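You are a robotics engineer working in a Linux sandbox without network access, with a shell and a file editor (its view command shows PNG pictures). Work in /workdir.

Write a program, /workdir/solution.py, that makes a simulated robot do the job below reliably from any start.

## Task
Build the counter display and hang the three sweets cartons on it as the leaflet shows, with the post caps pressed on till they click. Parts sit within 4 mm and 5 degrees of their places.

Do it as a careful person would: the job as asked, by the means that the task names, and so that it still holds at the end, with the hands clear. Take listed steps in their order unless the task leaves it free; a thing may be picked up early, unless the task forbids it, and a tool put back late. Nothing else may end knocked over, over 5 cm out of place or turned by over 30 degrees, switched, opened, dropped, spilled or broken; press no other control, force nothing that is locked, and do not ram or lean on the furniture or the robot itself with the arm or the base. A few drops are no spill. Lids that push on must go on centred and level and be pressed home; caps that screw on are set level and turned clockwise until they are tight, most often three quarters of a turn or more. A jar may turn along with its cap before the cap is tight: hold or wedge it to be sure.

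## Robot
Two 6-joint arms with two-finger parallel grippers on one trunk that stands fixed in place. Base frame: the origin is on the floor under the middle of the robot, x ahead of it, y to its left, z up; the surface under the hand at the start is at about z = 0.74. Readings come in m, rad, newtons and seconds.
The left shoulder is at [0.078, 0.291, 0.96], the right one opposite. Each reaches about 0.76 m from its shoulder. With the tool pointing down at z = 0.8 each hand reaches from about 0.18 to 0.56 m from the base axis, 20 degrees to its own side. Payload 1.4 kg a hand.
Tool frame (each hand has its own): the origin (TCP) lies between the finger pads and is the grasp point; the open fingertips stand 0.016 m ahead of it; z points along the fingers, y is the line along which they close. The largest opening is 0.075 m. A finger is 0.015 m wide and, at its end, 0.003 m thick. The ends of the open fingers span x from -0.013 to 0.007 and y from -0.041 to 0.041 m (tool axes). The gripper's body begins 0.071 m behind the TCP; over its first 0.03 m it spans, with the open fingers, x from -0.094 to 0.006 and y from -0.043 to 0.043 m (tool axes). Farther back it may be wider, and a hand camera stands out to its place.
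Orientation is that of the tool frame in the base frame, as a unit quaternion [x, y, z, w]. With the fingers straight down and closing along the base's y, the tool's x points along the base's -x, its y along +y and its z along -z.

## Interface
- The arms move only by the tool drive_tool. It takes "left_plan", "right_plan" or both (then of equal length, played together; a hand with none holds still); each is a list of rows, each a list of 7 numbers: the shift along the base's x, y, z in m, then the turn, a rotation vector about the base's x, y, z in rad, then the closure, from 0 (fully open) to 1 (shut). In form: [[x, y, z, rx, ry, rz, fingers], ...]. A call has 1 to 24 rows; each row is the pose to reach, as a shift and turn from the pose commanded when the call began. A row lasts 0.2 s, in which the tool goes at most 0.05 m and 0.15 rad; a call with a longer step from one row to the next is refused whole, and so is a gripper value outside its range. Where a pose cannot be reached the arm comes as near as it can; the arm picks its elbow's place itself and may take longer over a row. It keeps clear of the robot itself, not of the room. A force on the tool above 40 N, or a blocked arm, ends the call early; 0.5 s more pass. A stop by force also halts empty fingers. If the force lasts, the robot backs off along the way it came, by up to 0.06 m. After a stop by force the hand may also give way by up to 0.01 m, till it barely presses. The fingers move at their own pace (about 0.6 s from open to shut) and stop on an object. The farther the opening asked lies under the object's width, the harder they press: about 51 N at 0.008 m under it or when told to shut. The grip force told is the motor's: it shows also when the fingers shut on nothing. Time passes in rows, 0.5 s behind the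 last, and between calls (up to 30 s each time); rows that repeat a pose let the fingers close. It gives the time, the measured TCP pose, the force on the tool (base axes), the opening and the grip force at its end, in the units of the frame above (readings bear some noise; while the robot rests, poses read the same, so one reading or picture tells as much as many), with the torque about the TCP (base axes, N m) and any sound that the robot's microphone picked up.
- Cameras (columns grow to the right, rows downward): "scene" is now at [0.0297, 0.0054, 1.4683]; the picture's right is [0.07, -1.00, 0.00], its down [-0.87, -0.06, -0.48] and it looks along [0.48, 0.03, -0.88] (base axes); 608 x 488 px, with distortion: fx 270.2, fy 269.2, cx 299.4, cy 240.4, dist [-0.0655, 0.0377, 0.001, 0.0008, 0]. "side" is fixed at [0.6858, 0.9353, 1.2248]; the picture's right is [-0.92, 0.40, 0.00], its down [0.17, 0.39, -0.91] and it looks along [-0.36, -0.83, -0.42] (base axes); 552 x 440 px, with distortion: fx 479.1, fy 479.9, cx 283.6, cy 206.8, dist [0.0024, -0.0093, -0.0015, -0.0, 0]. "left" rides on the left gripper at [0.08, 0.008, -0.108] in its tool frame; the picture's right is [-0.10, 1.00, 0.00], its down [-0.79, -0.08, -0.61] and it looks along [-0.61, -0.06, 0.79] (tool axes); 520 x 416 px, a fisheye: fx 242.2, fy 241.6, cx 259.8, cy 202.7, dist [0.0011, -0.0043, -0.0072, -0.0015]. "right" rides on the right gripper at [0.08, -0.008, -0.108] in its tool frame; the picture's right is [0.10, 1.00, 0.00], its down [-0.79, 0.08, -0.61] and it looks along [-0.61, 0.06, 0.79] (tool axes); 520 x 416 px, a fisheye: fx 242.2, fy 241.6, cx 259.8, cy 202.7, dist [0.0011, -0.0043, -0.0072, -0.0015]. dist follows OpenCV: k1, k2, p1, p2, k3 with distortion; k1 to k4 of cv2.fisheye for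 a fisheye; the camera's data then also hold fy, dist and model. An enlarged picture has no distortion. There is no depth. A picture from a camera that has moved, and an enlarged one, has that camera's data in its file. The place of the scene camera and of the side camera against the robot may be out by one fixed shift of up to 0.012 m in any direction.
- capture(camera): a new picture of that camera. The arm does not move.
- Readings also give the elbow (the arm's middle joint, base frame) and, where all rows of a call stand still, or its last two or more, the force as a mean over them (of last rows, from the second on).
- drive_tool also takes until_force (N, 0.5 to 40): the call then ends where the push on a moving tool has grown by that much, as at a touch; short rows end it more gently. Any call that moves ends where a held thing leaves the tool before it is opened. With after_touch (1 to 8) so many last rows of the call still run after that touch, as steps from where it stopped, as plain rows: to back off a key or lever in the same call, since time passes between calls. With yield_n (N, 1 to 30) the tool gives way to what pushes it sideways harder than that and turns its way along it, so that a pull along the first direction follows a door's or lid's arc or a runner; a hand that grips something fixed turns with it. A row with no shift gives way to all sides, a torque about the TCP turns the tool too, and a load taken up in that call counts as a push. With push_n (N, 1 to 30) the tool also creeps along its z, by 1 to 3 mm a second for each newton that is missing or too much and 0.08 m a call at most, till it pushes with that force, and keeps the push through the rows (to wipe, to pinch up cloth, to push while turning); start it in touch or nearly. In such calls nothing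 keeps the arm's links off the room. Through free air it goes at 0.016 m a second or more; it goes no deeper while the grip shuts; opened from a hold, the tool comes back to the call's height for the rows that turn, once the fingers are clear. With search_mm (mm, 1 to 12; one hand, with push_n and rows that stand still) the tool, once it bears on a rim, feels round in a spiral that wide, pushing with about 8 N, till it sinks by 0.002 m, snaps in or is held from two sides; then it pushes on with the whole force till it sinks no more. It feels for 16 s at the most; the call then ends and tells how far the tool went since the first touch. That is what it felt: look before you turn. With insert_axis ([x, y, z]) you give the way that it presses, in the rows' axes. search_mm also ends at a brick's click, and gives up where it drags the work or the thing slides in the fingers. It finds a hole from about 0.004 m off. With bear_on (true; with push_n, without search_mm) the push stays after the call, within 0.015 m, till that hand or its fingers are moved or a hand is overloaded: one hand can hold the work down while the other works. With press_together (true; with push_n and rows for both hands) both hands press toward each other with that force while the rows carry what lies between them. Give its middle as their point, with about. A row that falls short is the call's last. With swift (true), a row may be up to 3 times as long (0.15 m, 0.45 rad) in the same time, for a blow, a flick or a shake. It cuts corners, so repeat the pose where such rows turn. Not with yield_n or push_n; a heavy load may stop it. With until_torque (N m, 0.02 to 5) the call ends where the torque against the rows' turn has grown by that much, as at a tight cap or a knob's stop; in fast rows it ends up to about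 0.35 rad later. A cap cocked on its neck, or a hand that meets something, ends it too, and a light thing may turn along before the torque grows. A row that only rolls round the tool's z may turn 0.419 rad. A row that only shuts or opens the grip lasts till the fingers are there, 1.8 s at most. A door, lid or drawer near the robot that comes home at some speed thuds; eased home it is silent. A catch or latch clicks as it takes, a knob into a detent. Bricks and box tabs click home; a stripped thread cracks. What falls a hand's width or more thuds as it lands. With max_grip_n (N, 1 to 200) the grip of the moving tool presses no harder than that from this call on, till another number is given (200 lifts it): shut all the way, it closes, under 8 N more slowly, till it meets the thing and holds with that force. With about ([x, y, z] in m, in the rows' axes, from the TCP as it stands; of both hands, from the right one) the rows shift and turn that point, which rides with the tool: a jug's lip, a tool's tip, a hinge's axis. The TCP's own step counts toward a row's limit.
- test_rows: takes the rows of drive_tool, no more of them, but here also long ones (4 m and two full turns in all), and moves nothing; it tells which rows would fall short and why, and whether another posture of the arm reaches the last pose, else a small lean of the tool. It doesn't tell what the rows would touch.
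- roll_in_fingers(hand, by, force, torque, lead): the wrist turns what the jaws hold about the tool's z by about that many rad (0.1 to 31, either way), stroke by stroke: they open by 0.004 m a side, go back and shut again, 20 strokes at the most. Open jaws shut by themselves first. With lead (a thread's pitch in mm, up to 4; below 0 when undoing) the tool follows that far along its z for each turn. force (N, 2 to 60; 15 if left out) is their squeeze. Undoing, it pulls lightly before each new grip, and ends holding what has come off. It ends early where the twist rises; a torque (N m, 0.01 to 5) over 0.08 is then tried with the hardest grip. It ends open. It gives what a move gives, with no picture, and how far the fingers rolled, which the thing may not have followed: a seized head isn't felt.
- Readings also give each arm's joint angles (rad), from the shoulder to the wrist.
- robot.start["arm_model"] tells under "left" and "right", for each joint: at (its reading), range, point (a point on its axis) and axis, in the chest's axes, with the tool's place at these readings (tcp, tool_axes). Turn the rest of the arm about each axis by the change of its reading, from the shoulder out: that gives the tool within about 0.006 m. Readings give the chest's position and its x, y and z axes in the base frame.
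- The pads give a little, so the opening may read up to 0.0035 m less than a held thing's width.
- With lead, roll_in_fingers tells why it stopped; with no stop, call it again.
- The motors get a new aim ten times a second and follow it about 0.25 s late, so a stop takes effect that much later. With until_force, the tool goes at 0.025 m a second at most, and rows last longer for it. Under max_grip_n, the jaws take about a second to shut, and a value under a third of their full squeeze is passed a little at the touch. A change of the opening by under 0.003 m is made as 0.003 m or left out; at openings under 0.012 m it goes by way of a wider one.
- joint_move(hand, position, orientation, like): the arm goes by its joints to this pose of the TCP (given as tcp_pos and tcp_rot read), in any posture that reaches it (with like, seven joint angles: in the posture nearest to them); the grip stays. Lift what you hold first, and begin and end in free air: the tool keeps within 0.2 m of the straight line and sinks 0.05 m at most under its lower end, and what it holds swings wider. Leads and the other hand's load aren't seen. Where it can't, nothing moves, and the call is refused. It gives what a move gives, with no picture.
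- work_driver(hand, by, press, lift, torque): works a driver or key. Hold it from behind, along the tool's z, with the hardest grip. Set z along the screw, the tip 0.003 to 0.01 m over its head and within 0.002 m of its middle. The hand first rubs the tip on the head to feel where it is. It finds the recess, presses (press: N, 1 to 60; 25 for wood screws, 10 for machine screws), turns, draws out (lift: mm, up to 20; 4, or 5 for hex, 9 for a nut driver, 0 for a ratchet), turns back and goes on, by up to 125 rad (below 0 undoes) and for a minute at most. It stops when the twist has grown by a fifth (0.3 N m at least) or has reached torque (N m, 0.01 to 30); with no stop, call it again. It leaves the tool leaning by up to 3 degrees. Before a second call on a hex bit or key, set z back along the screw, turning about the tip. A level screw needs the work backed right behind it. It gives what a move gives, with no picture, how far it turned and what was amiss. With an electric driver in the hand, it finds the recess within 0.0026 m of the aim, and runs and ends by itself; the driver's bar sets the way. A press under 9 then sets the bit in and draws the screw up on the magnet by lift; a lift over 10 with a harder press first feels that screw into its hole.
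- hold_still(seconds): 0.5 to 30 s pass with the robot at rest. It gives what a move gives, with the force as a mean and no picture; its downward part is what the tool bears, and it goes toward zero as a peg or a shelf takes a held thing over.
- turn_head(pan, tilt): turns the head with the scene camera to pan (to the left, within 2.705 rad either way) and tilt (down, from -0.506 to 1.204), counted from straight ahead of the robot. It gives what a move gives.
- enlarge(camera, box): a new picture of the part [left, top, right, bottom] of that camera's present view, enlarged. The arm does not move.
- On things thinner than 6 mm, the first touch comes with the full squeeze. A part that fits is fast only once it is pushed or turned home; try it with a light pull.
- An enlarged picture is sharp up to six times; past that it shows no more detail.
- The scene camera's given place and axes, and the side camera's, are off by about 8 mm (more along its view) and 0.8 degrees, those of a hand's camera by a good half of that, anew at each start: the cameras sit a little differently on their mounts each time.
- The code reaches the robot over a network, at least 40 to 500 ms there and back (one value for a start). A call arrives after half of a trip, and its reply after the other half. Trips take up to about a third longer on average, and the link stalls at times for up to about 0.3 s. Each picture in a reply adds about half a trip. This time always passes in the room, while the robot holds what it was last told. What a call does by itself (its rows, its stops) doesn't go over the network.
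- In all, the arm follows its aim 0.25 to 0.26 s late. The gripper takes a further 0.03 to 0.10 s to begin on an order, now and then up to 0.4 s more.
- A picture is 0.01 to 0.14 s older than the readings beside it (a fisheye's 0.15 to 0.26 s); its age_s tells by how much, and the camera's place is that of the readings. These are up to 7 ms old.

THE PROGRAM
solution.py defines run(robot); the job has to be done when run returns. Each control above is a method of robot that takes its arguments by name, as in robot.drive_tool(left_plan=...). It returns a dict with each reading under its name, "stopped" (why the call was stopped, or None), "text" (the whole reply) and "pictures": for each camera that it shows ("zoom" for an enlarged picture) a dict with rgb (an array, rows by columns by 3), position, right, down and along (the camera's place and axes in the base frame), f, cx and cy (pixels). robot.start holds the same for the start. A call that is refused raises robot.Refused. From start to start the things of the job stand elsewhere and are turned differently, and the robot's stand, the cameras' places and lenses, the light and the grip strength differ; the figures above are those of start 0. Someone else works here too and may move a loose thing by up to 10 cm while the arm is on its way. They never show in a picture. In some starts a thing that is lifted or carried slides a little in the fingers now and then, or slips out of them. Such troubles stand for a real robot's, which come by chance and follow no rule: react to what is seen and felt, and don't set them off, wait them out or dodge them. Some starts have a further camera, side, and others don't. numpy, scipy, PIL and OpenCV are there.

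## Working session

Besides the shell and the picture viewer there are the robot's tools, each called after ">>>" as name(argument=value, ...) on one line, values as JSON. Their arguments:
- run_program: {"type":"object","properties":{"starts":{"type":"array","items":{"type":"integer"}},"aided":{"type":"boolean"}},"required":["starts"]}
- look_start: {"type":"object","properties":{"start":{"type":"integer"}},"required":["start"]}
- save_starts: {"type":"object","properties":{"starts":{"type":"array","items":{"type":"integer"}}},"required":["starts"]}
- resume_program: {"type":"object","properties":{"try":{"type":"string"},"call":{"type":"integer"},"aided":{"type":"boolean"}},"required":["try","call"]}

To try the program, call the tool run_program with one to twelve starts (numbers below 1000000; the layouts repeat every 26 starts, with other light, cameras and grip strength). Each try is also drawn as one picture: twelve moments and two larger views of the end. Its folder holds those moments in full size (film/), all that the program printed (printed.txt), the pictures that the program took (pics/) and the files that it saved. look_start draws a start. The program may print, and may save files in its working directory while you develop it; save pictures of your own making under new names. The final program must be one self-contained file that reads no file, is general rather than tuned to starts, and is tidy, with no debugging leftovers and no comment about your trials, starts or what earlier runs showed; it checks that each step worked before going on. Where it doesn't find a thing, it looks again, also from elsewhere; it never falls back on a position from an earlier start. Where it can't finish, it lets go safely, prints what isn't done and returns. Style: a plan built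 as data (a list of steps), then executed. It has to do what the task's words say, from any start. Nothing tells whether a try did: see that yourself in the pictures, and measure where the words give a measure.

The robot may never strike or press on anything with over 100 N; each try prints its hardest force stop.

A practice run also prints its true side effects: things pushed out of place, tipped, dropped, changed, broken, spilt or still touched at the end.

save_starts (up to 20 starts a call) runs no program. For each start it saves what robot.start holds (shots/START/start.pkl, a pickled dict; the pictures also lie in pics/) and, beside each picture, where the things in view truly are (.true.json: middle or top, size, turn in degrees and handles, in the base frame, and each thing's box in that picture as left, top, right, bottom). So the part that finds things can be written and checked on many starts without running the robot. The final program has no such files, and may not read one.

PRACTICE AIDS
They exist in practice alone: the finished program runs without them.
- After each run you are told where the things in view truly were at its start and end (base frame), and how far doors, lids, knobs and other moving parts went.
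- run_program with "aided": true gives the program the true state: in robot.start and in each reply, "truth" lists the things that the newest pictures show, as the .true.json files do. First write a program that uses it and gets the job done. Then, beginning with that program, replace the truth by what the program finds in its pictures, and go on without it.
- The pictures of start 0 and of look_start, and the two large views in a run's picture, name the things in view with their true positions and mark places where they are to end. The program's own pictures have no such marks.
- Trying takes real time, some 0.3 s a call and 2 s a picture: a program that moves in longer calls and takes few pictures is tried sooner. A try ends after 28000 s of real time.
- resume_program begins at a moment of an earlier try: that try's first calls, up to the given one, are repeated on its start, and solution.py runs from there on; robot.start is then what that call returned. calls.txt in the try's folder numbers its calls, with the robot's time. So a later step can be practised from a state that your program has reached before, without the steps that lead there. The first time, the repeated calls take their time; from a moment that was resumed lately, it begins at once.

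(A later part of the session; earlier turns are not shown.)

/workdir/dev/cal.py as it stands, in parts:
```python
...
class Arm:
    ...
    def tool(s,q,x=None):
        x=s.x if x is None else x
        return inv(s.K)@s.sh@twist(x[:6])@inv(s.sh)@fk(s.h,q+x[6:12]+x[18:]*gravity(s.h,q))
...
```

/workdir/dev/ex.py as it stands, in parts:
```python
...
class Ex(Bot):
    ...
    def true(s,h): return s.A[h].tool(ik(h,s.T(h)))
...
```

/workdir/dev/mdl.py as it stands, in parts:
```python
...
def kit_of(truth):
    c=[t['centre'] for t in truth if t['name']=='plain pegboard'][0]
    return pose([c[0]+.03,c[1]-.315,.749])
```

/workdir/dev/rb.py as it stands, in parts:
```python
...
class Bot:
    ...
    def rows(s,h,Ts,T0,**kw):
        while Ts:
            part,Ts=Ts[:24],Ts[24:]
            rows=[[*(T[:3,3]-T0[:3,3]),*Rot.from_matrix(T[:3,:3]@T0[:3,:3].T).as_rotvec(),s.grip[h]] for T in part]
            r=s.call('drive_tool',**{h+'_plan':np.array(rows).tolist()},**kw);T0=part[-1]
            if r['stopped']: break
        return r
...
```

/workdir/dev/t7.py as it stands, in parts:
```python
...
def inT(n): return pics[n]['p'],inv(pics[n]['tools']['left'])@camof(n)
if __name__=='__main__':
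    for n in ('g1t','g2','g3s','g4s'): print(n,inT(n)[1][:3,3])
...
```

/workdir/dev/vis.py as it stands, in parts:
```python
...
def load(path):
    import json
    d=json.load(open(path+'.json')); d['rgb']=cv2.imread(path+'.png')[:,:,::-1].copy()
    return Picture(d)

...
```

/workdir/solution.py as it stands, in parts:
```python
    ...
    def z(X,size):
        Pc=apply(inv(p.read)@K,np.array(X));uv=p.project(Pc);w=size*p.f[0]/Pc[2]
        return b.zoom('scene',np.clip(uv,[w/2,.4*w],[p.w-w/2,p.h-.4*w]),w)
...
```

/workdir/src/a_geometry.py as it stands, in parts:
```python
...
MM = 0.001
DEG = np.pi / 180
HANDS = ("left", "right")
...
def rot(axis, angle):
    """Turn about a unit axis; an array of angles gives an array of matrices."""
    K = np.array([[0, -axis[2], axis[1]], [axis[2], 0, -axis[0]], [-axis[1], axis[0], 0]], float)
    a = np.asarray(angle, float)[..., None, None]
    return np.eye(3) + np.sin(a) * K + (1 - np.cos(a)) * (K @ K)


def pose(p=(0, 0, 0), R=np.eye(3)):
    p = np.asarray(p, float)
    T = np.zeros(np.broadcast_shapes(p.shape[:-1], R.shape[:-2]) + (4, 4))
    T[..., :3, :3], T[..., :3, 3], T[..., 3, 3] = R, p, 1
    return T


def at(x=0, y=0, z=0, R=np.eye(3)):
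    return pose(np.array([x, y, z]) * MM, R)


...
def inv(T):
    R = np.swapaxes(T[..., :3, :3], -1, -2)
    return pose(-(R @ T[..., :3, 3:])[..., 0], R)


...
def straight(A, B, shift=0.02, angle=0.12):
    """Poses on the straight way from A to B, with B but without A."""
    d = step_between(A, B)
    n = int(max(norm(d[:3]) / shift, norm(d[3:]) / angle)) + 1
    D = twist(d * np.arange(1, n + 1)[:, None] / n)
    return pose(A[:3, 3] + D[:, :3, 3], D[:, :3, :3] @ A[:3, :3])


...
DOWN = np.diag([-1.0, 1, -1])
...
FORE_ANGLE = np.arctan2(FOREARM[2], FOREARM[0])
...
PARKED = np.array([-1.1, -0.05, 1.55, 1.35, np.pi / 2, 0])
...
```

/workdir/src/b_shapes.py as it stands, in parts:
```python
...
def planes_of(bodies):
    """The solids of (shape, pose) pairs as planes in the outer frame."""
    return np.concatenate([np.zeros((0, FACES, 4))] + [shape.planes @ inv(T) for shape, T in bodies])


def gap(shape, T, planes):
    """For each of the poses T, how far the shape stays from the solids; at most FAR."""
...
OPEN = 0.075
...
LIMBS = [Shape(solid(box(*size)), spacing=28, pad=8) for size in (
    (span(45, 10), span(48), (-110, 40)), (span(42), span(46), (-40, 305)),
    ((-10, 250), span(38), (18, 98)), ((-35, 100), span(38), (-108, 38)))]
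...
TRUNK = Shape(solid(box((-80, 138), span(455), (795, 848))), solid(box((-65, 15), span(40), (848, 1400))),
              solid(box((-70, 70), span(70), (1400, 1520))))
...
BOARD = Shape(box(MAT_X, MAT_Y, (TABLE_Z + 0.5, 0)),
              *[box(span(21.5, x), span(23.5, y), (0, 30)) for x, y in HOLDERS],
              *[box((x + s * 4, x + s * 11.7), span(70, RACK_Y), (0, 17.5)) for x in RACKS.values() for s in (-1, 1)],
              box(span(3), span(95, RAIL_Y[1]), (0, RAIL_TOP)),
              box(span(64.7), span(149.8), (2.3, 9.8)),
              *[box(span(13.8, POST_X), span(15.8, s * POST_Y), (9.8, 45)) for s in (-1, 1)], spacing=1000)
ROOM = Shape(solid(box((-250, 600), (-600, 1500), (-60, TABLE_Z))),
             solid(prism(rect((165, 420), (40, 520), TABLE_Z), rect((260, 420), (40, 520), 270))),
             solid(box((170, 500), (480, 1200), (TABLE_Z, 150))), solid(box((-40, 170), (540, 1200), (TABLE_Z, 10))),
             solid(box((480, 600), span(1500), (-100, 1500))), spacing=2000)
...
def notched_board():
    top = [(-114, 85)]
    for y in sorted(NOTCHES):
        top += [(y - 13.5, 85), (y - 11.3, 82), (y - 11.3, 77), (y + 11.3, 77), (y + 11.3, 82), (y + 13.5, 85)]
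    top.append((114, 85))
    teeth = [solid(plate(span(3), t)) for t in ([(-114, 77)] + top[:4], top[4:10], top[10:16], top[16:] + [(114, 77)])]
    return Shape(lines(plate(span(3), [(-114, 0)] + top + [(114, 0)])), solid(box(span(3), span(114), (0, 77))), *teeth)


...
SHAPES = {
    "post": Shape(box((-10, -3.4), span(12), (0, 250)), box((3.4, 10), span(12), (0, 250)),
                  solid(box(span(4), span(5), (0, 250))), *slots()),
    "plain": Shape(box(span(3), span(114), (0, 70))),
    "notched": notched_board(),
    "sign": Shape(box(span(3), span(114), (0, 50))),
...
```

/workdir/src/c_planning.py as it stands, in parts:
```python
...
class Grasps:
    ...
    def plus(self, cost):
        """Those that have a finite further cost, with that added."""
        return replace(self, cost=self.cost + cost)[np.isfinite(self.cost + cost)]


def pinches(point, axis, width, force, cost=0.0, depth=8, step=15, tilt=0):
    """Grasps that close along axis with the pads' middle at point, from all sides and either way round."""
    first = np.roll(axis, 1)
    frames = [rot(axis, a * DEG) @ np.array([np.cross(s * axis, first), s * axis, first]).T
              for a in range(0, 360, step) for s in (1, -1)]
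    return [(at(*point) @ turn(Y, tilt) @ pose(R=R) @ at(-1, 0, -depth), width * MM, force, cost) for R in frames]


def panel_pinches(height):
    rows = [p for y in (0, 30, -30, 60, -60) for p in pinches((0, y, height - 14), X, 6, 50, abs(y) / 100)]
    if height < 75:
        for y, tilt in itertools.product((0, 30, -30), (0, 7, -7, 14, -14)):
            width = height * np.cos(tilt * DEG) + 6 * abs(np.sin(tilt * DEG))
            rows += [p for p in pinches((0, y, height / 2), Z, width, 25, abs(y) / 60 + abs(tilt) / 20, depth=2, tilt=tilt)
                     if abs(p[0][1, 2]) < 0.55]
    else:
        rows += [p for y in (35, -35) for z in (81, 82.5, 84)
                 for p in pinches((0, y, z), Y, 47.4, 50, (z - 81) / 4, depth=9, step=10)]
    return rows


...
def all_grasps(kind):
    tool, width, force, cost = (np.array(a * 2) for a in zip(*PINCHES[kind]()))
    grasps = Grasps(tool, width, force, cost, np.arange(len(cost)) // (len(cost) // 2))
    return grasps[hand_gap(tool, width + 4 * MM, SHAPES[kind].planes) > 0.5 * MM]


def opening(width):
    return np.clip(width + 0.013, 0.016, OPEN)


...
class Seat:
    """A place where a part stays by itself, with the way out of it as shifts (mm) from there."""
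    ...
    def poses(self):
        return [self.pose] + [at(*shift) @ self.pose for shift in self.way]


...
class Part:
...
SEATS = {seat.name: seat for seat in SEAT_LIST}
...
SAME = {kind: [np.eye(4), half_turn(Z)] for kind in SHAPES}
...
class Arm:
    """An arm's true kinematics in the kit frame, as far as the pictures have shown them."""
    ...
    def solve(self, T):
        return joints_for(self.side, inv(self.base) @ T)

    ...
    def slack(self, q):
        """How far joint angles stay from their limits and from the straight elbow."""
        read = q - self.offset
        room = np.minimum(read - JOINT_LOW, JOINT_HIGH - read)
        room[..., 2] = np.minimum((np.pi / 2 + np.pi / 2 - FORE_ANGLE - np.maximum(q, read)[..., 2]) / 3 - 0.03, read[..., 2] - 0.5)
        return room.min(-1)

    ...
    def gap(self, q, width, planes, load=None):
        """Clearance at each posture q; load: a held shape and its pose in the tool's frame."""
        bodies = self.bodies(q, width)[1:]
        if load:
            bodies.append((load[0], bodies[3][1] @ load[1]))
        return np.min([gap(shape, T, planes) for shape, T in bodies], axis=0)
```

View /tmp/a.png

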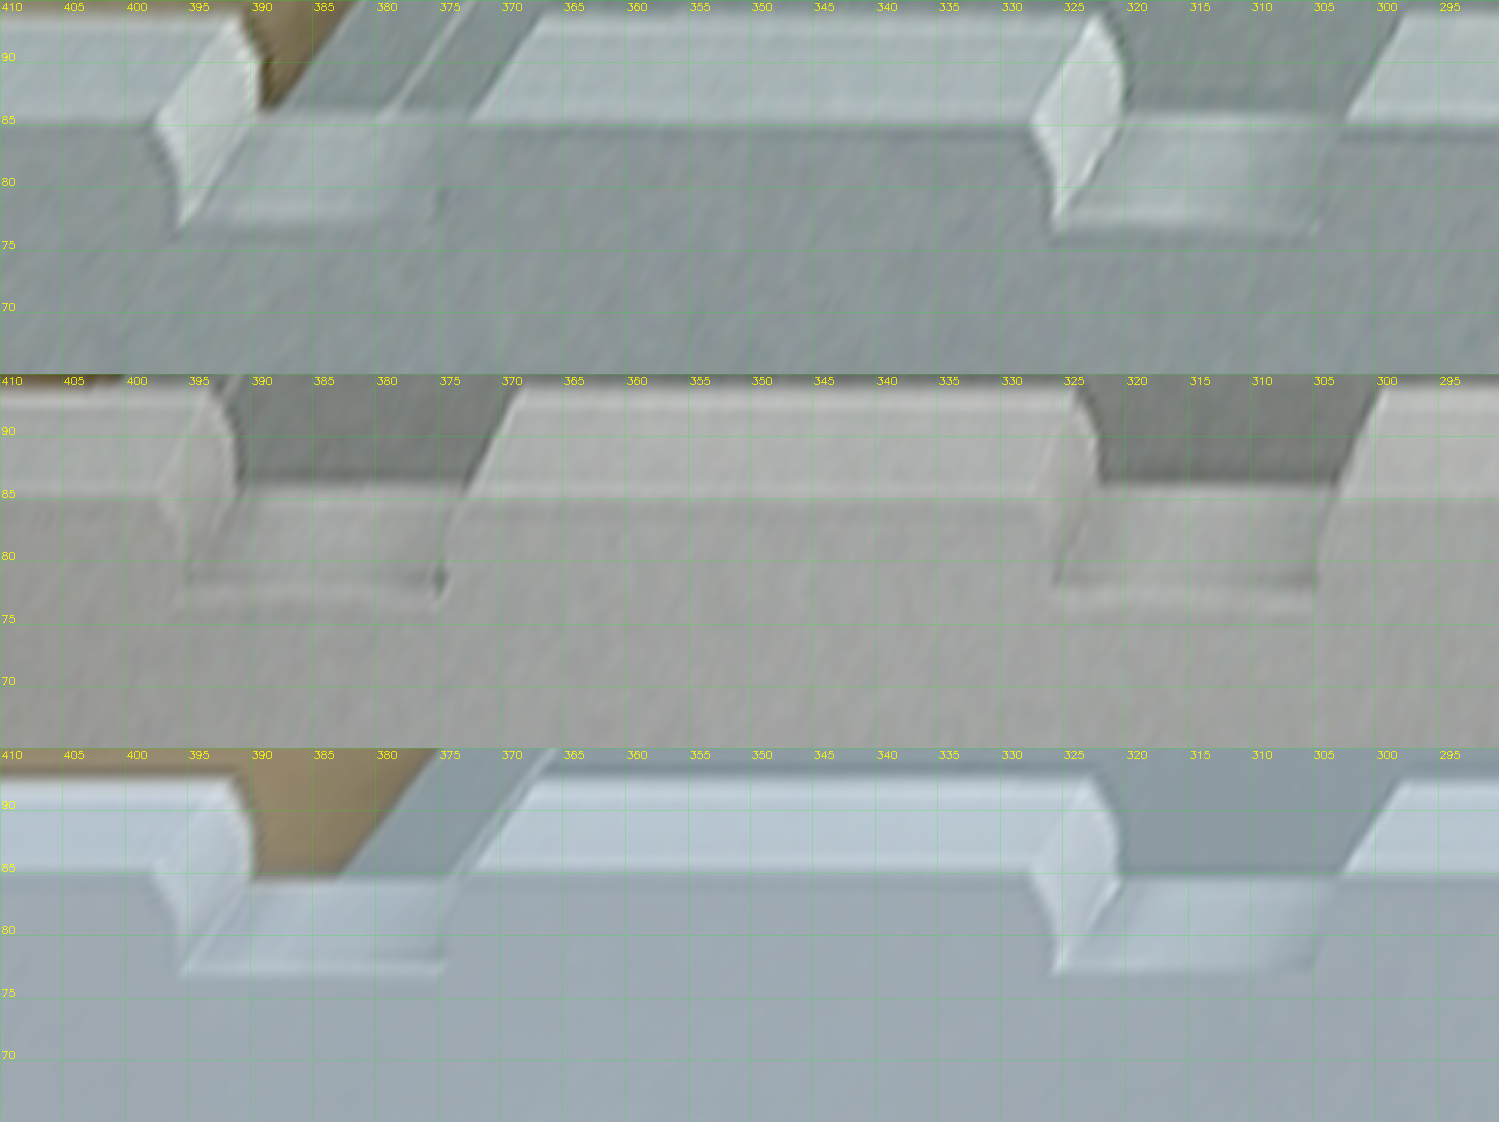

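```bash
cd /workdir; python - <<'E'
import re
p='src/b_shapes.py';s=open(p).read()
s=s.replace("(y - 13.5, 85), (y - 11.3, 82), (y - 11.3, 77), (y + 11.3, 77), (y + 11.3, 82), (y + 13.5, 85)","(y - 12.5, 85), (y - 10.5, 81), (y - 10.5, 77), (y + 10.5, 77), (y + 10.5, 81), (y + 12.5, 85)")
open(p,'w').write(s)
p='src/c_planning.py';s=open(p).read()
s=s.replace("room[..., 2] = np.minimum((np.pi / 2 + np.pi / 2 - FORE_ANGLE - np.maximum(q, read)[..., 2]) / 3 - 0.03, read[..., 2] - 0.5)",
"room[..., 2] = np.minimum((np.minimum(q, read)[..., 2] - FORE_ANGLE - 0.1) / 2, 2.6 - read[..., 2])")
s=s.replace("""        rows += [p for y in (35, -35) for z in (81, 82.5, 84)
                 for p in pinches((0, y, z), Y, 47.4, 50, (z - 81) / 4, depth=9, step=10)]""",
"""        for y, lean, half in itertools.product((35, -35), range(-90, 91, 10), (0, 180)):
            R = rot(Z, half * DEG) @ rot(Y, -lean * DEG) @ DOWN
            edge = ((-3 if half else 3, y, 77.8), (-7, 0, -13)) if lean > 0 else ((0, y, 77.8), (5 if lean else -1, 0, -16))
            rows.append((at(*edge[0], R=R) @ at(*edge[1]), 49 * MM, 50, abs(lean - 80) / 60))""")
s+='''

# ---------------------------------------------------------------- choosing grasps

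class World:
    """The arms, the parts and the furniture."""

    def __init__(self, kit):
        self.arms = [Arm(name, kit) for name in HANDS]
        self.fixed = [(BOARD, np.eye(4)), (ROOM, np.eye(4)), (TRUNK, inv(kit))]
        self.parts = []

    def bodies(self, without=()):
        return self.fixed + [(p.shape, p.pose) for p in self.parts if p not in without]

    def loose(self):
        return [p for p in self.parts if p.seat is None or p.seat.name == "table"]

    def planes(self, hand, without=()):
        """What this hand has to keep clear of, with the other arm parked."""
        arm, other = self.arms[hand], self.arms[1 - hand]
        return planes_of(self.bodies(without) + other.bodies(PARKED, OPEN) + arm.bodies(PARKED, OPEN)[:1])

    def reach(self, part, seat, grasps, without=()):
        """The cost of each grasp at a seat (inf if it cannot be had), and the shift by which the open hand backs off."""
        cost, back = np.full(len(grasps), np.inf), np.zeros((len(grasps), 3))
        stops = seat.poses()
        way = np.concatenate([seat.pose[None]] + [straight(a, b, 0.03) for a, b in zip(stops, stops[1:])])
        others = planes_of((p.shape, p.pose) for p in self.loose() if p is not part and p not in without)
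        if gap(part.shape, way[1:], others).min() < -MM:
            return cost, back
        for hand, arm in enumerate(self.arms):
            i = np.flatnonzero(grasps.hand == hand)
            q = arm.solve(way @ grasps.tool[i, None])
            slack = np.where(np.abs(np.diff(q, axis=1)).max((1, 2)) < 0.7, arm.slack(q).min(1), -1)
            i, q, slack = (a[slack > LEAST_SLACK] for a in (i, q, slack))
            if not len(i):
                continue
            planes = self.planes(hand, (part, *without))
            clear = arm.gap(q[:, 0], opening(grasps.width[i]), planes)
            i, q, slack, clear = (a[clear > 0] for a in (i, q, slack, clear))
            if not len(i):
                continue
            further = arm.gap(q.reshape(-1, 6), np.repeat(grasps.width[i], len(way)), planes).reshape(len(i), -1)
            clear = np.minimum(clear, further.min(1))
            i, slack, clear = (a[clear > 0] for a in (i, slack, clear))
            ease, back[i] = self.back_off(arm, part.shape, seat.pose, grasps[i], planes)
            cost[i] = ease + 0.05 / slack + 3 * MM / (clear + 1.5 * MM)
        return cost, back

    @staticmethod
    def back_off(arm, shape, place, grasps, planes):
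        """The best straight way for the open hand away from a part: its cost, and the shift in the tool's frame."""
        cost, back = np.full(len(grasps), np.inf), np.zeros((len(grasps), 3))
        own = planes_of([(shape, place)])
        for k, shift in enumerate(BACK_SHIFTS):
            i = np.flatnonzero(cost > 0.5 + 0.1 * k)
            if not len(i):
                break
            q = arm.solve(place @ grasps.tool[i, None] @ pose(np.array([0, 0.25, 0.5, 1])[:, None] * shift))
            slack = np.where(np.abs(np.diff(q, axis=1)).max((1, 2)) < 0.7, arm.slack(q).min(1), -1)
            i, q = i[slack > LEAST_SLACK], q[slack > LEAST_SLACK, 1:]
            if not len(i):
                continue
            clear = arm.gap(q.reshape(-1, 6), np.repeat(opening(grasps.width[i]), 3), np.concatenate([planes, own])).reshape(-1, 3)
            new = np.where((clear.min(1) > 0) & (clear[:, 2] > 4 * MM), 0.1 * k + 4 * MM / np.maximum(clear[:, 2], MM), np.inf)
            i, new = i[new < cost[i]], new[new < cost[i]]
            cost[i], back[i] = new, shift
        return cost, back


LEAST_SLACK = 0.03
BACK_SHIFTS = [rot(Y, a * DEG) @ (-Z * d * MM) for a, d in ((0, 45), (35, 45), (-35, 45), (0, 75), (70, 45), (0, 30), (-70, 45))]
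'''
open(p,'w').write(s)
E
cat > dev/bench0.py <<'E'
import sys,json,glob,time;sys.path[:0]=['/workdir/src']
from c_planning import *
def layout(i):
    th={}
    for f in sorted(glob.glob(f'/workdir/shots/{i}/pics/*.true.json')):
        for t in json.load(open(f))['things']: th[(t['name'],tuple(t.get('centre',())))]=t
    return list(th.values())
def kit_of(truth):
    c=[t['centre'] for t in truth if t['name']=='plain pegboard'][0]
    return pose([c[0]+.03,c[1]-.315,.749])
def describe(g,T):
    R=(T@g.tool)[:3,:3];p=g.tool[:3,3]*1000
    return '%s p(%d,%d,%d) z(%.1f,%.1f,%.1f) w%d c%.1f'%(HANDS[g.hand][0],*p,*R[:,2],g.width*1000,g.cost)
if __name__=='__main__':
    G={k:all_grasps(k) for k in SHAPES}
    for fx,fy in sorted({tuple(kit_of(layout(i))[:2,3].round(3)) for i in range(26)}):
        w=World(pose([fx,fy,.749]));print('=====',fx,fy)
        start=[('post','holder 0'),('post','holder 1'),('plain','rack plain'),('notched','rack notched'),('hook','rail 0'),('hook','rail 1'),('hook','rail 2'),('sign','rack sign'),('cap',None),('cap',None)]+[('carton',None)]*3
        goals=['socket 0','socket 1','grooves plain','grooves notched','notch 0','notch 1','notch 2','grooves sign','top 0','top 1','peg 0','peg 1','peg 2']
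        w.parts=[Part(k,k,SEATS[s].pose if s else at(0,0,-500),SEATS.get(s)) for k,s in start]
        for p,g in zip(w.parts,goals):
            t=time.time();A=G[p.kind]
            src=w.reach(p,p.seat,A)[0] if p.seat else np.zeros(len(A))
            out=''
            for d in ((0,14,25,40) if 'grooves' in g else (0,)):
                S=SEATS[g];S=Seat(g,at(z=d)@S.pose,tuple(np.array(S.way)-[0,0,d]))
                dst=np.min([w.reach(p,replace(S,pose=S.pose@s),A)[0] for s in SAME[p.kind][:2]],axis=0)
                both=A.plus(src+dst);B=A.plus(dst)
                out+=' | d%d %d/%d '%(d,(B.hand==0).sum(),(B.hand==1).sum())
                if len(both) and p.seat: out+='DIRECT '+describe(both[both.cost.argmin()],S.pose);break
                if len(B) and (d==0 or (B.hand==1).any() or not p.seat): out+=describe(B[B.cost.argmin()],S.pose)
                if (B.hand==1).any(): break
            if p.kind in sys.argv: print(g.ljust(15),'%d/%d'%tuple(np.isfinite(src[A.hand==h]).sum() for h in (0,1)),out,'%.1fs'%(time.time()-t))
            p.seat=SEATS[g];p.pose=p.seat.pose
E
time python dev/bench0.py plain notched sign
```

```text
===== 0.365 0.13
grooves plain   0/0  | d0 0/0  | d14 0/0  | d25 0/0  | d40 0/0  0.1s
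grooves notched 0/0  | d0 0/0  | d14 0/0  | d25 0/0  | d40 0/0  0.0s
grooves sign    0/0  | d0 0/0  | d14 0/0  | d25 0/0  | d40 0/0  0.3s
===== 0.415 -0.07
grooves plain   0/0  | d0 0/0  | d14 0/0  | d25 0/0  | d40 0/0  0.2s
grooves notched 0/0  | d0 0/0  | d14 0/0  | d25 0/0  | d40 0/0  0.1s
grooves sign    0/0  | d0 0/0  | d14 0/0  | d25 0/0  | d40 0/0  0.4s
===== 0.415 -0.02
grooves plain   0/0  | d0 0/0  | d14 0/0  | d25 0/0  | d40 0/0  0.2s
grooves notched 0/0  | d0 0/0  | d14 0/0  | d25 0/0  | d40 0/0  0.1s
grooves sign    0/0  | d0 0/0  | d14 0/0  | d25 0/0  | d40 0/0  0.4s
===== 0.415 0.03
grooves plain   0/0  | d0 0/0  | d14 0/0  | d25 0/0  | d40 0/0  0.1s
grooves notched 0/0  | d0 0/0  | d14 0/0  | d25 0/0  | d40 0/0  0.1s
grooves sign    0/0  | d0 0/0  | d14 0/0  | d25 0/0  | d40 0/0  0.4s
===== 0.415 0.08
grooves plain   0/0  | d0 0/0  | d14 0/0  | d25 0/0  | d40 0/0  0.1s
grooves notched 0/0  | d0 0/0  | d14 0/0  | d25 0/0  | d40 0/0  0.0s
grooves sign    0/0  | d0 0/0  | d14 0/0  | d25 0/0  | d40 0/0  0.3s
===== 0.465 -0.07
grooves plain   0/0  | d0 0/0  | d14 0/0  | d25 0/0  | d40 0/0  0.2s
grooves notched 0/0  | d0 0/0  | d14 0/0  | d25 0/0  | d40 0/0  0.0s
grooves sign    0/0  | d0 0/0  | d14 0/0  | d25 0/0  | d40 0/0  0.5s
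===== 0.465 -0.02
grooves plain   0/0  | d0 0/0  | d14 0/0  | d25 0/0  | d40 0/0  0.2s
grooves notched 0/0  | d0 0/0  | d14 0/0  | d25 0/0  | d40 0/0  0.1s
grooves sign    0/0  | d0 0/0  | d14 0/0  | d25 0/0  | d40 0/0  0.4s
===== 0.465 0.03
grooves plain   0/0  | d0 0/0  | d14 0/0  | d25 0/0  | d40 0/0  0.2s
grooves notched 0/0  | d0 0/0  | d14 0/0  | d25 0/0  | d40 0/0  0.1s
grooves sign    0/0  | d0 0/0  | d14 0/0  | d25 0/0  | d40 0/0  0.4s
===== 0.465 0.08
grooves plain   0/0  | d0 0/0  | d14 0/0  | d25 0/0  | d40 0/0  0.1s
grooves notched 0/0  | d0 0/0  | d14 0/0  | d25 0/0  | d40 0/0  0.0s
grooves sign    0/0  | d0 0/0  | d14 0/0  | d25 0/0  | d40 0/0  0.4s
===== 0.465 0.13
grooves plain   0/0  | d0 0/0  | d14 0/0  | d25 0/0  | d40 0/0  0.1s
grooves notched 0/0  | d0 0/0  | d14 0/0  | d25 0/0  | d40 0/0  0.0s
grooves sign    0/0  | d0 0/0  | d14 0/0  | d25 0/0  | d40 0/0  0.4s
===== 0.515 -0.02
grooves plain   0/0  | d0 0/0  | d14 0/0  | d25 0/0  | d40 0/0  0.2s
grooves notched 0/0  | d0 0/0  | d14 0/0  | d25 0/0  | d40 0/0  0.0s
grooves sign    0/0  | d0 0/0  | d14 0/0  | d25 0/0  | d40 0/0  0.5s
===== 0.515 0.08
grooves plain   0/0  | d0 0/0  | d14 0/0  | d25 0/0  | d40 0/0  0.2s
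grooves notched 0/0  | d0 0/0  | d14 0/0  | d25 0/0  | d40 0/0  0.0s
grooves sign    0/0  | d0 0/0  | d14 0/0  | d25 0/0  | d40 0/0  0.5s
===== 0.515 0.13
grooves plain   0/0  | d0 0/0  | d14 0/0  | d25 0/0  | d40 0/0  0.2s
grooves notched 0/0  | d0 0/0  | d14 0/0  | d25 0/0  | d40 0/0  0.0s
grooves sign    0/0  | d0 0/0  | d14 0/0  | d25 0/0  | d40 0/0  0.5s
real	0m17.524s
user	0m17.530s
sys	0m0.363s
```

```bash
cd /workdir; python - <<'E'
p='src/c_planning.py';s=open(p).read()
s=s.replace("""        return np.min([gap(shape, T, planes) for shape, T in bodies], axis=0)
""","""        with_shoulder = np.concatenate([planes, planes_of([(LIMBS[0], self.base)])])
        return np.min([gap(shape, T, with_shoulder if k > 1 else planes) for k, (shape, T) in enumerate(bodies)], axis=0)
""")
s=s.replace("""        arm, other = self.arms[hand], self.arms[1 - hand]
        return planes_of(self.bodies(without) + other.bodies(PARKED, OPEN) + arm.bodies(PARKED, OPEN)[:1])""","""        return planes_of(self.bodies(without) + self.arms[1 - hand].bodies(PARKED, OPEN))""")
open(p,'w').write(s)
E
time python dev/bench0.py plain notched sign
```

```text
===== 0.365 0.13
grooves plain   36/0  | d0 4/12 l p(-1,-1,35) z(0.9,0.3,-0.2) w69 c1.7 0.2s
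grooves notched 41/0  | d0 18/12 DIRECT l p(-2,35,91) z(0.8,0.0,-0.6) w49 c1.4 0.1s
grooves sign    18/0  | d0 10/6 DIRECT l p(0,56,43) z(0.0,0.5,-0.9) w6 c3.5 0.1s
===== 0.415 -0.07
grooves plain   44/6  | d0 68/28 r p(-1,1,35) z(1.0,-0.3,-0.1) w70 c1.1 0.3s
grooves notched 54/0  | d0 16/22 DIRECT l p(-2,35,91) z(0.8,0.0,-0.6) w49 c2.0 0.1s
grooves sign    44/8  | d0 6/8 DIRECT r p(0,-34,42) z(0.0,0.7,-0.7) w6 c2.3 0.2s
===== 0.415 -0.02
grooves plain   45/3  | d0 58/46 r p(1,-1,35) z(-1.0,0.3,-0.1) w70 c1.1 0.3s
grooves notched 53/0  | d0 18/22 DIRECT l p(-2,35,91) z(0.8,0.0,-0.6) w49 c1.4 0.1s
grooves sign    44/4  | d0 8/8 DIRECT r p(0,-34,42) z(0.0,0.7,-0.7) w6 c2.1 0.2s
===== 0.415 0.03
grooves plain   44/1  | d0 42/58 l p(-1,-1,35) z(1.0,0.3,-0.1) w70 c1.1 0.3s
grooves notched 52/0  | d0 22/18 DIRECT l p(-2,35,91) z(0.8,0.0,-0.6) w49 c1.3 0.1s
grooves sign    45/2  | d0 8/8 DIRECT r p(0,-34,42) z(0.0,0.7,-0.7) w6 c2.4 0.2s
===== 0.415 0.08
grooves plain   41/0  | d0 26/74 r p(-1,1,35) z(1.0,0.0,-0.1) w70 c1.1 0.3s
grooves notched 47/0  | d0 22/14 DIRECT l p(-2,35,91) z(0.8,0.0,-0.6) w49 c1.3 0.1s
grooves sign    43/0  | d0 6/6 DIRECT l p(0,-34,42) z(0.0,0.7,-0.7) w6 c2.7 0.1s
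===== 0.465 -0.07
grooves plain   46/4  | d0 104/58 l p(-1,-1,35) z(1.0,0.0,-0.1) w70 c0.9 0.3s
grooves notched 52/0  | d0 14/22 DIRECT l p(-4,35,90) z(0.9,0.0,-0.5) w49 c1.5 0.1s
grooves sign    46/6  | d0 2/2 l p(0,36,40) z(0.0,-0.9,-0.5) w6 c1.3 0.2s
===== 0.465 -0.02
grooves plain   46/1  | d0 86/76 l p(-1,-1,35) z(1.0,0.0,-0.1) w70 c0.9 0.3s
grooves notched 51/0  | d0 18/18 DIRECT l p(-4,35,90) z(0.9,0.0,-0.5) w49 c1.4 0.1s
grooves sign    47/2  | d0 2/2 r p(0,36,40) z(0.0,-0.9,-0.5) w6 c1.2 0.2s
===== 0.465 0.03
grooves plain   45/0  | d0 72/90 r p(1,-1,35) z(-1.0,0.0,-0.1) w70 c0.9 0.3s
grooves notched 46/0  | d0 18/16 DIRECT l p(-2,35,91) z(0.8,0.0,-0.6) w49 c1.3 0.1s
grooves sign    45/1  | d0 2/2 l p(0,36,40) z(0.0,-0.9,-0.5) w6 c1.2 0.2s
===== 0.465 0.08
grooves plain   43/0  | d0 60/104 r p(-1,1,35) z(1.0,0.0,-0.1) w70 c0.9 0.3s
grooves notched 41/0  | d0 22/14 DIRECT l p(-2,35,91) z(0.8,0.0,-0.6) w49 c1.2 0.1s
grooves sign    44/0  | d0 2/2 r p(0,36,40) z(0.0,-0.9,-0.5) w6 c1.3 0.2s
===== 0.465 0.13
grooves plain   38/0  | d0 40/96 r p(-2,0,35) z(1.0,0.3,-0.1) w70 c0.9 0.2s
grooves notched 34/0  | d0 22/10 DIRECT l p(-2,35,91) z(0.8,0.0,-0.6) w49 c1.2 0.1s
grooves sign    38/0  | d0 0/0  | d14 104/110 r p(2,0,25) z(-0.9,-0.5,0.0) w50 c1.2 0.6s
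===== 0.515 -0.02
grooves plain   47/0  | d0 110/104 l p(-1,-1,35) z(1.0,0.0,-0.1) w70 c0.9 0.4s
grooves notched 11/0  | d0 14/18 DIRECT l p(-4,35,90) z(0.9,0.0,-0.5) w49 c1.4 0.0s
grooves sign    48/1  | d0 0/0  | d14 132/134 l p(-2,0,25) z(0.9,-0.5,0.0) w50 c1.2 0.7s
===== 0.515 0.08
grooves plain   42/0  | d0 82/106 r p(-2,0,35) z(1.0,0.3,-0.1) w70 c0.9 0.3s
grooves notched 16/0  | d0 18/10 DIRECT l p(-4,35,90) z(0.9,0.0,-0.5) w49 c1.3 0.0s
grooves sign    45/0  | d0 0/0  | d14 138/120 r p(-2,0,25) z(0.9,0.5,0.0) w50 c1.2 0.7s
===== 0.515 0.13
grooves plain   38/0  | d0 66/94 r p(2,0,35) z(-1.0,-0.3,-0.1) w70 c0.9 0.3s
grooves notched 13/0  | d0 20/6 DIRECT l p(-4,35,90) z(0.9,0.0,-0.5) w49 c1.2 0.0s
grooves sign    41/0  | d0 0/0  | d14 136/104 r p(-2,0,25) z(0.9,0.5,0.0) w50 c1.2 0.6s
real	0m34.160s
user	0m41.690s
sys	0m0.460s
```

```bash
cd /workdir; sed -i 's/for fx,fy in sorted(.*/for fx,fy in ((.365,.13),(.415,-.07),(.465,.03),(.515,-.02),(.515,.13)):/' dev/bench0.py; python dev/bench0.py post hook cap carton
```

```text
===== 0.365 0.13
socket 0        38/28  | d0 56/72 DIRECT l p(-2,0,189) z(0.7,0.0,-0.7) w24 c2.1 0.2s
socket 1        36/55  | d0 88/92 DIRECT l p(-4,0,127) z(1.0,0.0,-0.3) w24 c0.9 0.3s
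notch 0         27/13  | d0 8/40 DIRECT l p(-26,0,-24) z(0.7,0.0,-0.7) w4 c1.9 0.1s
notch 1         37/6  | d0 21/56 DIRECT l p(-26,0,-24) z(0.7,0.0,-0.7) w4 c1.5 0.2s
notch 2         1/2  | d0 24/33 r p(-27,0,-26) z(0.9,0.0,-0.4) w4 c0.6 0.1s
top 0           288/288  | d0 24/12 l p(4,0,18) z(-0.5,0.0,-0.9) w29 c1.0 0.0s
top 1           288/288  | d0 38/56 r p(-9,0,12) z(1.0,0.0,-0.2) w29 c1.0 0.1s
peg 0           494/494  | d0 0/66 r p(3,0,42) z(-0.8,0.0,-0.6) w52 c0.9 0.3s
peg 1           494/494  | d0 4/48 r p(6,0,39) z(-1.0,0.0,-0.0) w52 c1.6 0.3s
peg 2           494/494  | d0 8/26 r p(-5,0,40) z(1.0,0.0,-0.2) w52 c1.7 0.3s
===== 0.415 -0.07
socket 0        0/19  | d0 132/90 DIRECT r p(-3,0,148) z(0.9,0.0,-0.5) w24 c1.1 0.2s
socket 1        0/33  | d0 54/96 DIRECT r p(0,3,128) z(0.0,-0.5,-0.9) w20 c1.1 0.2s
notch 0         0/6  | d0 33/33 l p(-27,0,-26) z(0.9,0.0,-0.4) w4 c0.6 0.1s
notch 1         0/7  | d0 43/35 DIRECT r p(-38,0,-23) z(0.4,0.0,-0.9) w4 c1.7 0.1s
notch 2         0/11  | d0 35/18 DIRECT r p(-39,0,-24) z(0.6,0.0,-0.8) w4 c2.3 0.1s
top 0           288/288  | d0 76/34 r p(-9,0,12) z(1.0,0.0,-0.2) w29 c0.9 0.1s
top 1           288/288  | d0 12/38 l p(10,0,8) z(-1.0,0.0,0.2) w29 c1.0 0.1s
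peg 0           494/494  | d0 52/52 r p(-5,0,40) z(1.0,0.0,-0.2) w52 c0.7 0.3s
peg 1           494/494  | d0 36/12 l p(13,0,40) z(-1.0,0.0,-0.2) w52 c1.1 0.3s
peg 2           494/494  | d0 36/6 l p(-13,0,40) z(1.0,0.0,-0.2) w52 c1.1 0.3s
===== 0.465 0.03
socket 0        14/23  | d0 114/84 DIRECT r p(-4,0,127) z(1.0,0.0,-0.3) w24 c0.8 0.2s
socket 1        0/24  | d0 68/126 DIRECT r p(-4,0,127) z(1.0,0.0,-0.3) w24 c1.0 0.2s
notch 0         4/17  | d0 31/35 DIRECT r p(-26,0,-24) z(0.7,0.0,-0.7) w4 c1.8 0.1s
notch 1         0/13  | d0 40/43 DIRECT r p(-25,0,-24) z(0.6,0.0,-0.8) w4 c1.6 0.1s
notch 2         0/13  | d0 36/33 DIRECT r p(-32,0,-24) z(0.6,0.0,-0.8) w4 c2.0 0.1s
top 0           288/288  | d0 50/16 r p(10,0,10) z(-1.0,0.0,-0.0) w29 c1.0 0.1s
top 1           288/288  | d0 20/68 l p(-9,0,12) z(1.0,0.0,-0.2) w29 c0.9 0.1s
peg 0           494/494  | d0 34/58 r p(-5,0,40) z(1.0,0.0,-0.2) w52 c0.5 0.3s
peg 1           494/494  | d0 30/36 r p(13,0,40) z(-1.0,0.0,-0.2) w52 c1.1 0.3s
peg 2           494/494  | d0 36/30 l p(13,0,40) z(-1.0,0.0,-0.2) w52 c1.1 0.3s
===== 0.515 -0.02
socket 0        0/20  | d0 108/82 DIRECT r p(-4,0,127) z(1.0,0.0,-0.3) w24 c0.8 0.1s
socket 1        0/22  | d0 56/98 DIRECT r p(-4,0,127) z(1.0,0.0,-0.3) w24 c0.8 0.2s
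notch 0         0/17  | d0 35/37 DIRECT r p(-26,0,-24) z(0.7,0.0,-0.7) w4 c1.6 0.1s
notch 1         0/17  | d0 41/42 DIRECT r p(-26,0,-24) z(0.7,0.0,-0.7) w4 c1.4 0.1s
notch 2         0/17  | d0 36/33 DIRECT r p(-26,0,-24) z(0.7,0.0,-0.7) w4 c1.5 0.1s
top 0           288/288  | d0 50/20 r p(10,0,8) z(-1.0,0.0,-0.0) w29 c0.9 0.1s
top 1           288/288  | d0 20/32 l p(-10,0,8) z(1.0,0.0,0.2) w29 c1.0 0.1s
peg 0           494/494  | d0 54/58 r p(-5,0,40) z(1.0,0.0,-0.2) w52 c0.5 0.3s
peg 1           494/494  | d0 36/36 l p(13,0,40) z(-1.0,0.0,-0.2) w52 c1.1 0.3s
peg 2           494/494  | d0 36/30 l p(13,0,40) z(-1.0,0.0,-0.2) w52 c1.1 0.3s
===== 0.515 0.13
socket 0        21/21  | d0 48/0 DIRECT l p(-4,0,147) z(1.0,0.0,-0.3) w24 c1.2 0.1s
socket 1        0/22  | d0 84/84 DIRECT r p(-4,0,127) z(1.0,0.0,-0.3) w24 c0.7 0.2s
notch 0         15/15  | d0 28/24 DIRECT l p(-26,0,-24) z(0.7,0.0,-0.7) w4 c1.5 0.1s
notch 1         5/17  | d0 40/31 DIRECT l p(-26,0,-25) z(0.8,0.0,-0.6) w4 c1.6 0.1s
notch 2         0/17  | d0 34/37 DIRECT r p(-26,0,-24) z(0.7,0.0,-0.7) w4 c1.6 0.1s
top 0           288/288  | d0 32/0 l p(-9,0,12) z(1.0,0.0,-0.2) w29 c1.0 0.0s
top 1           288/288  | d0 24/44 r p(-10,0,10) z(1.0,0.0,0.0) w29 c0.9 0.1s
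peg 0           494/494  | d0 28/30 r p(5,0,40) z(-1.0,0.0,-0.2) w52 c0.6 0.2s
peg 1           494/494  | d0 22/32 r p(13,0,40) z(-1.0,0.0,-0.2) w52 c1.1 0.3s
peg 2           494/494  | d0 30/36 r p(13,0,40) z(-1.0,0.0,-0.2) w52 c1.1 0.3s
```

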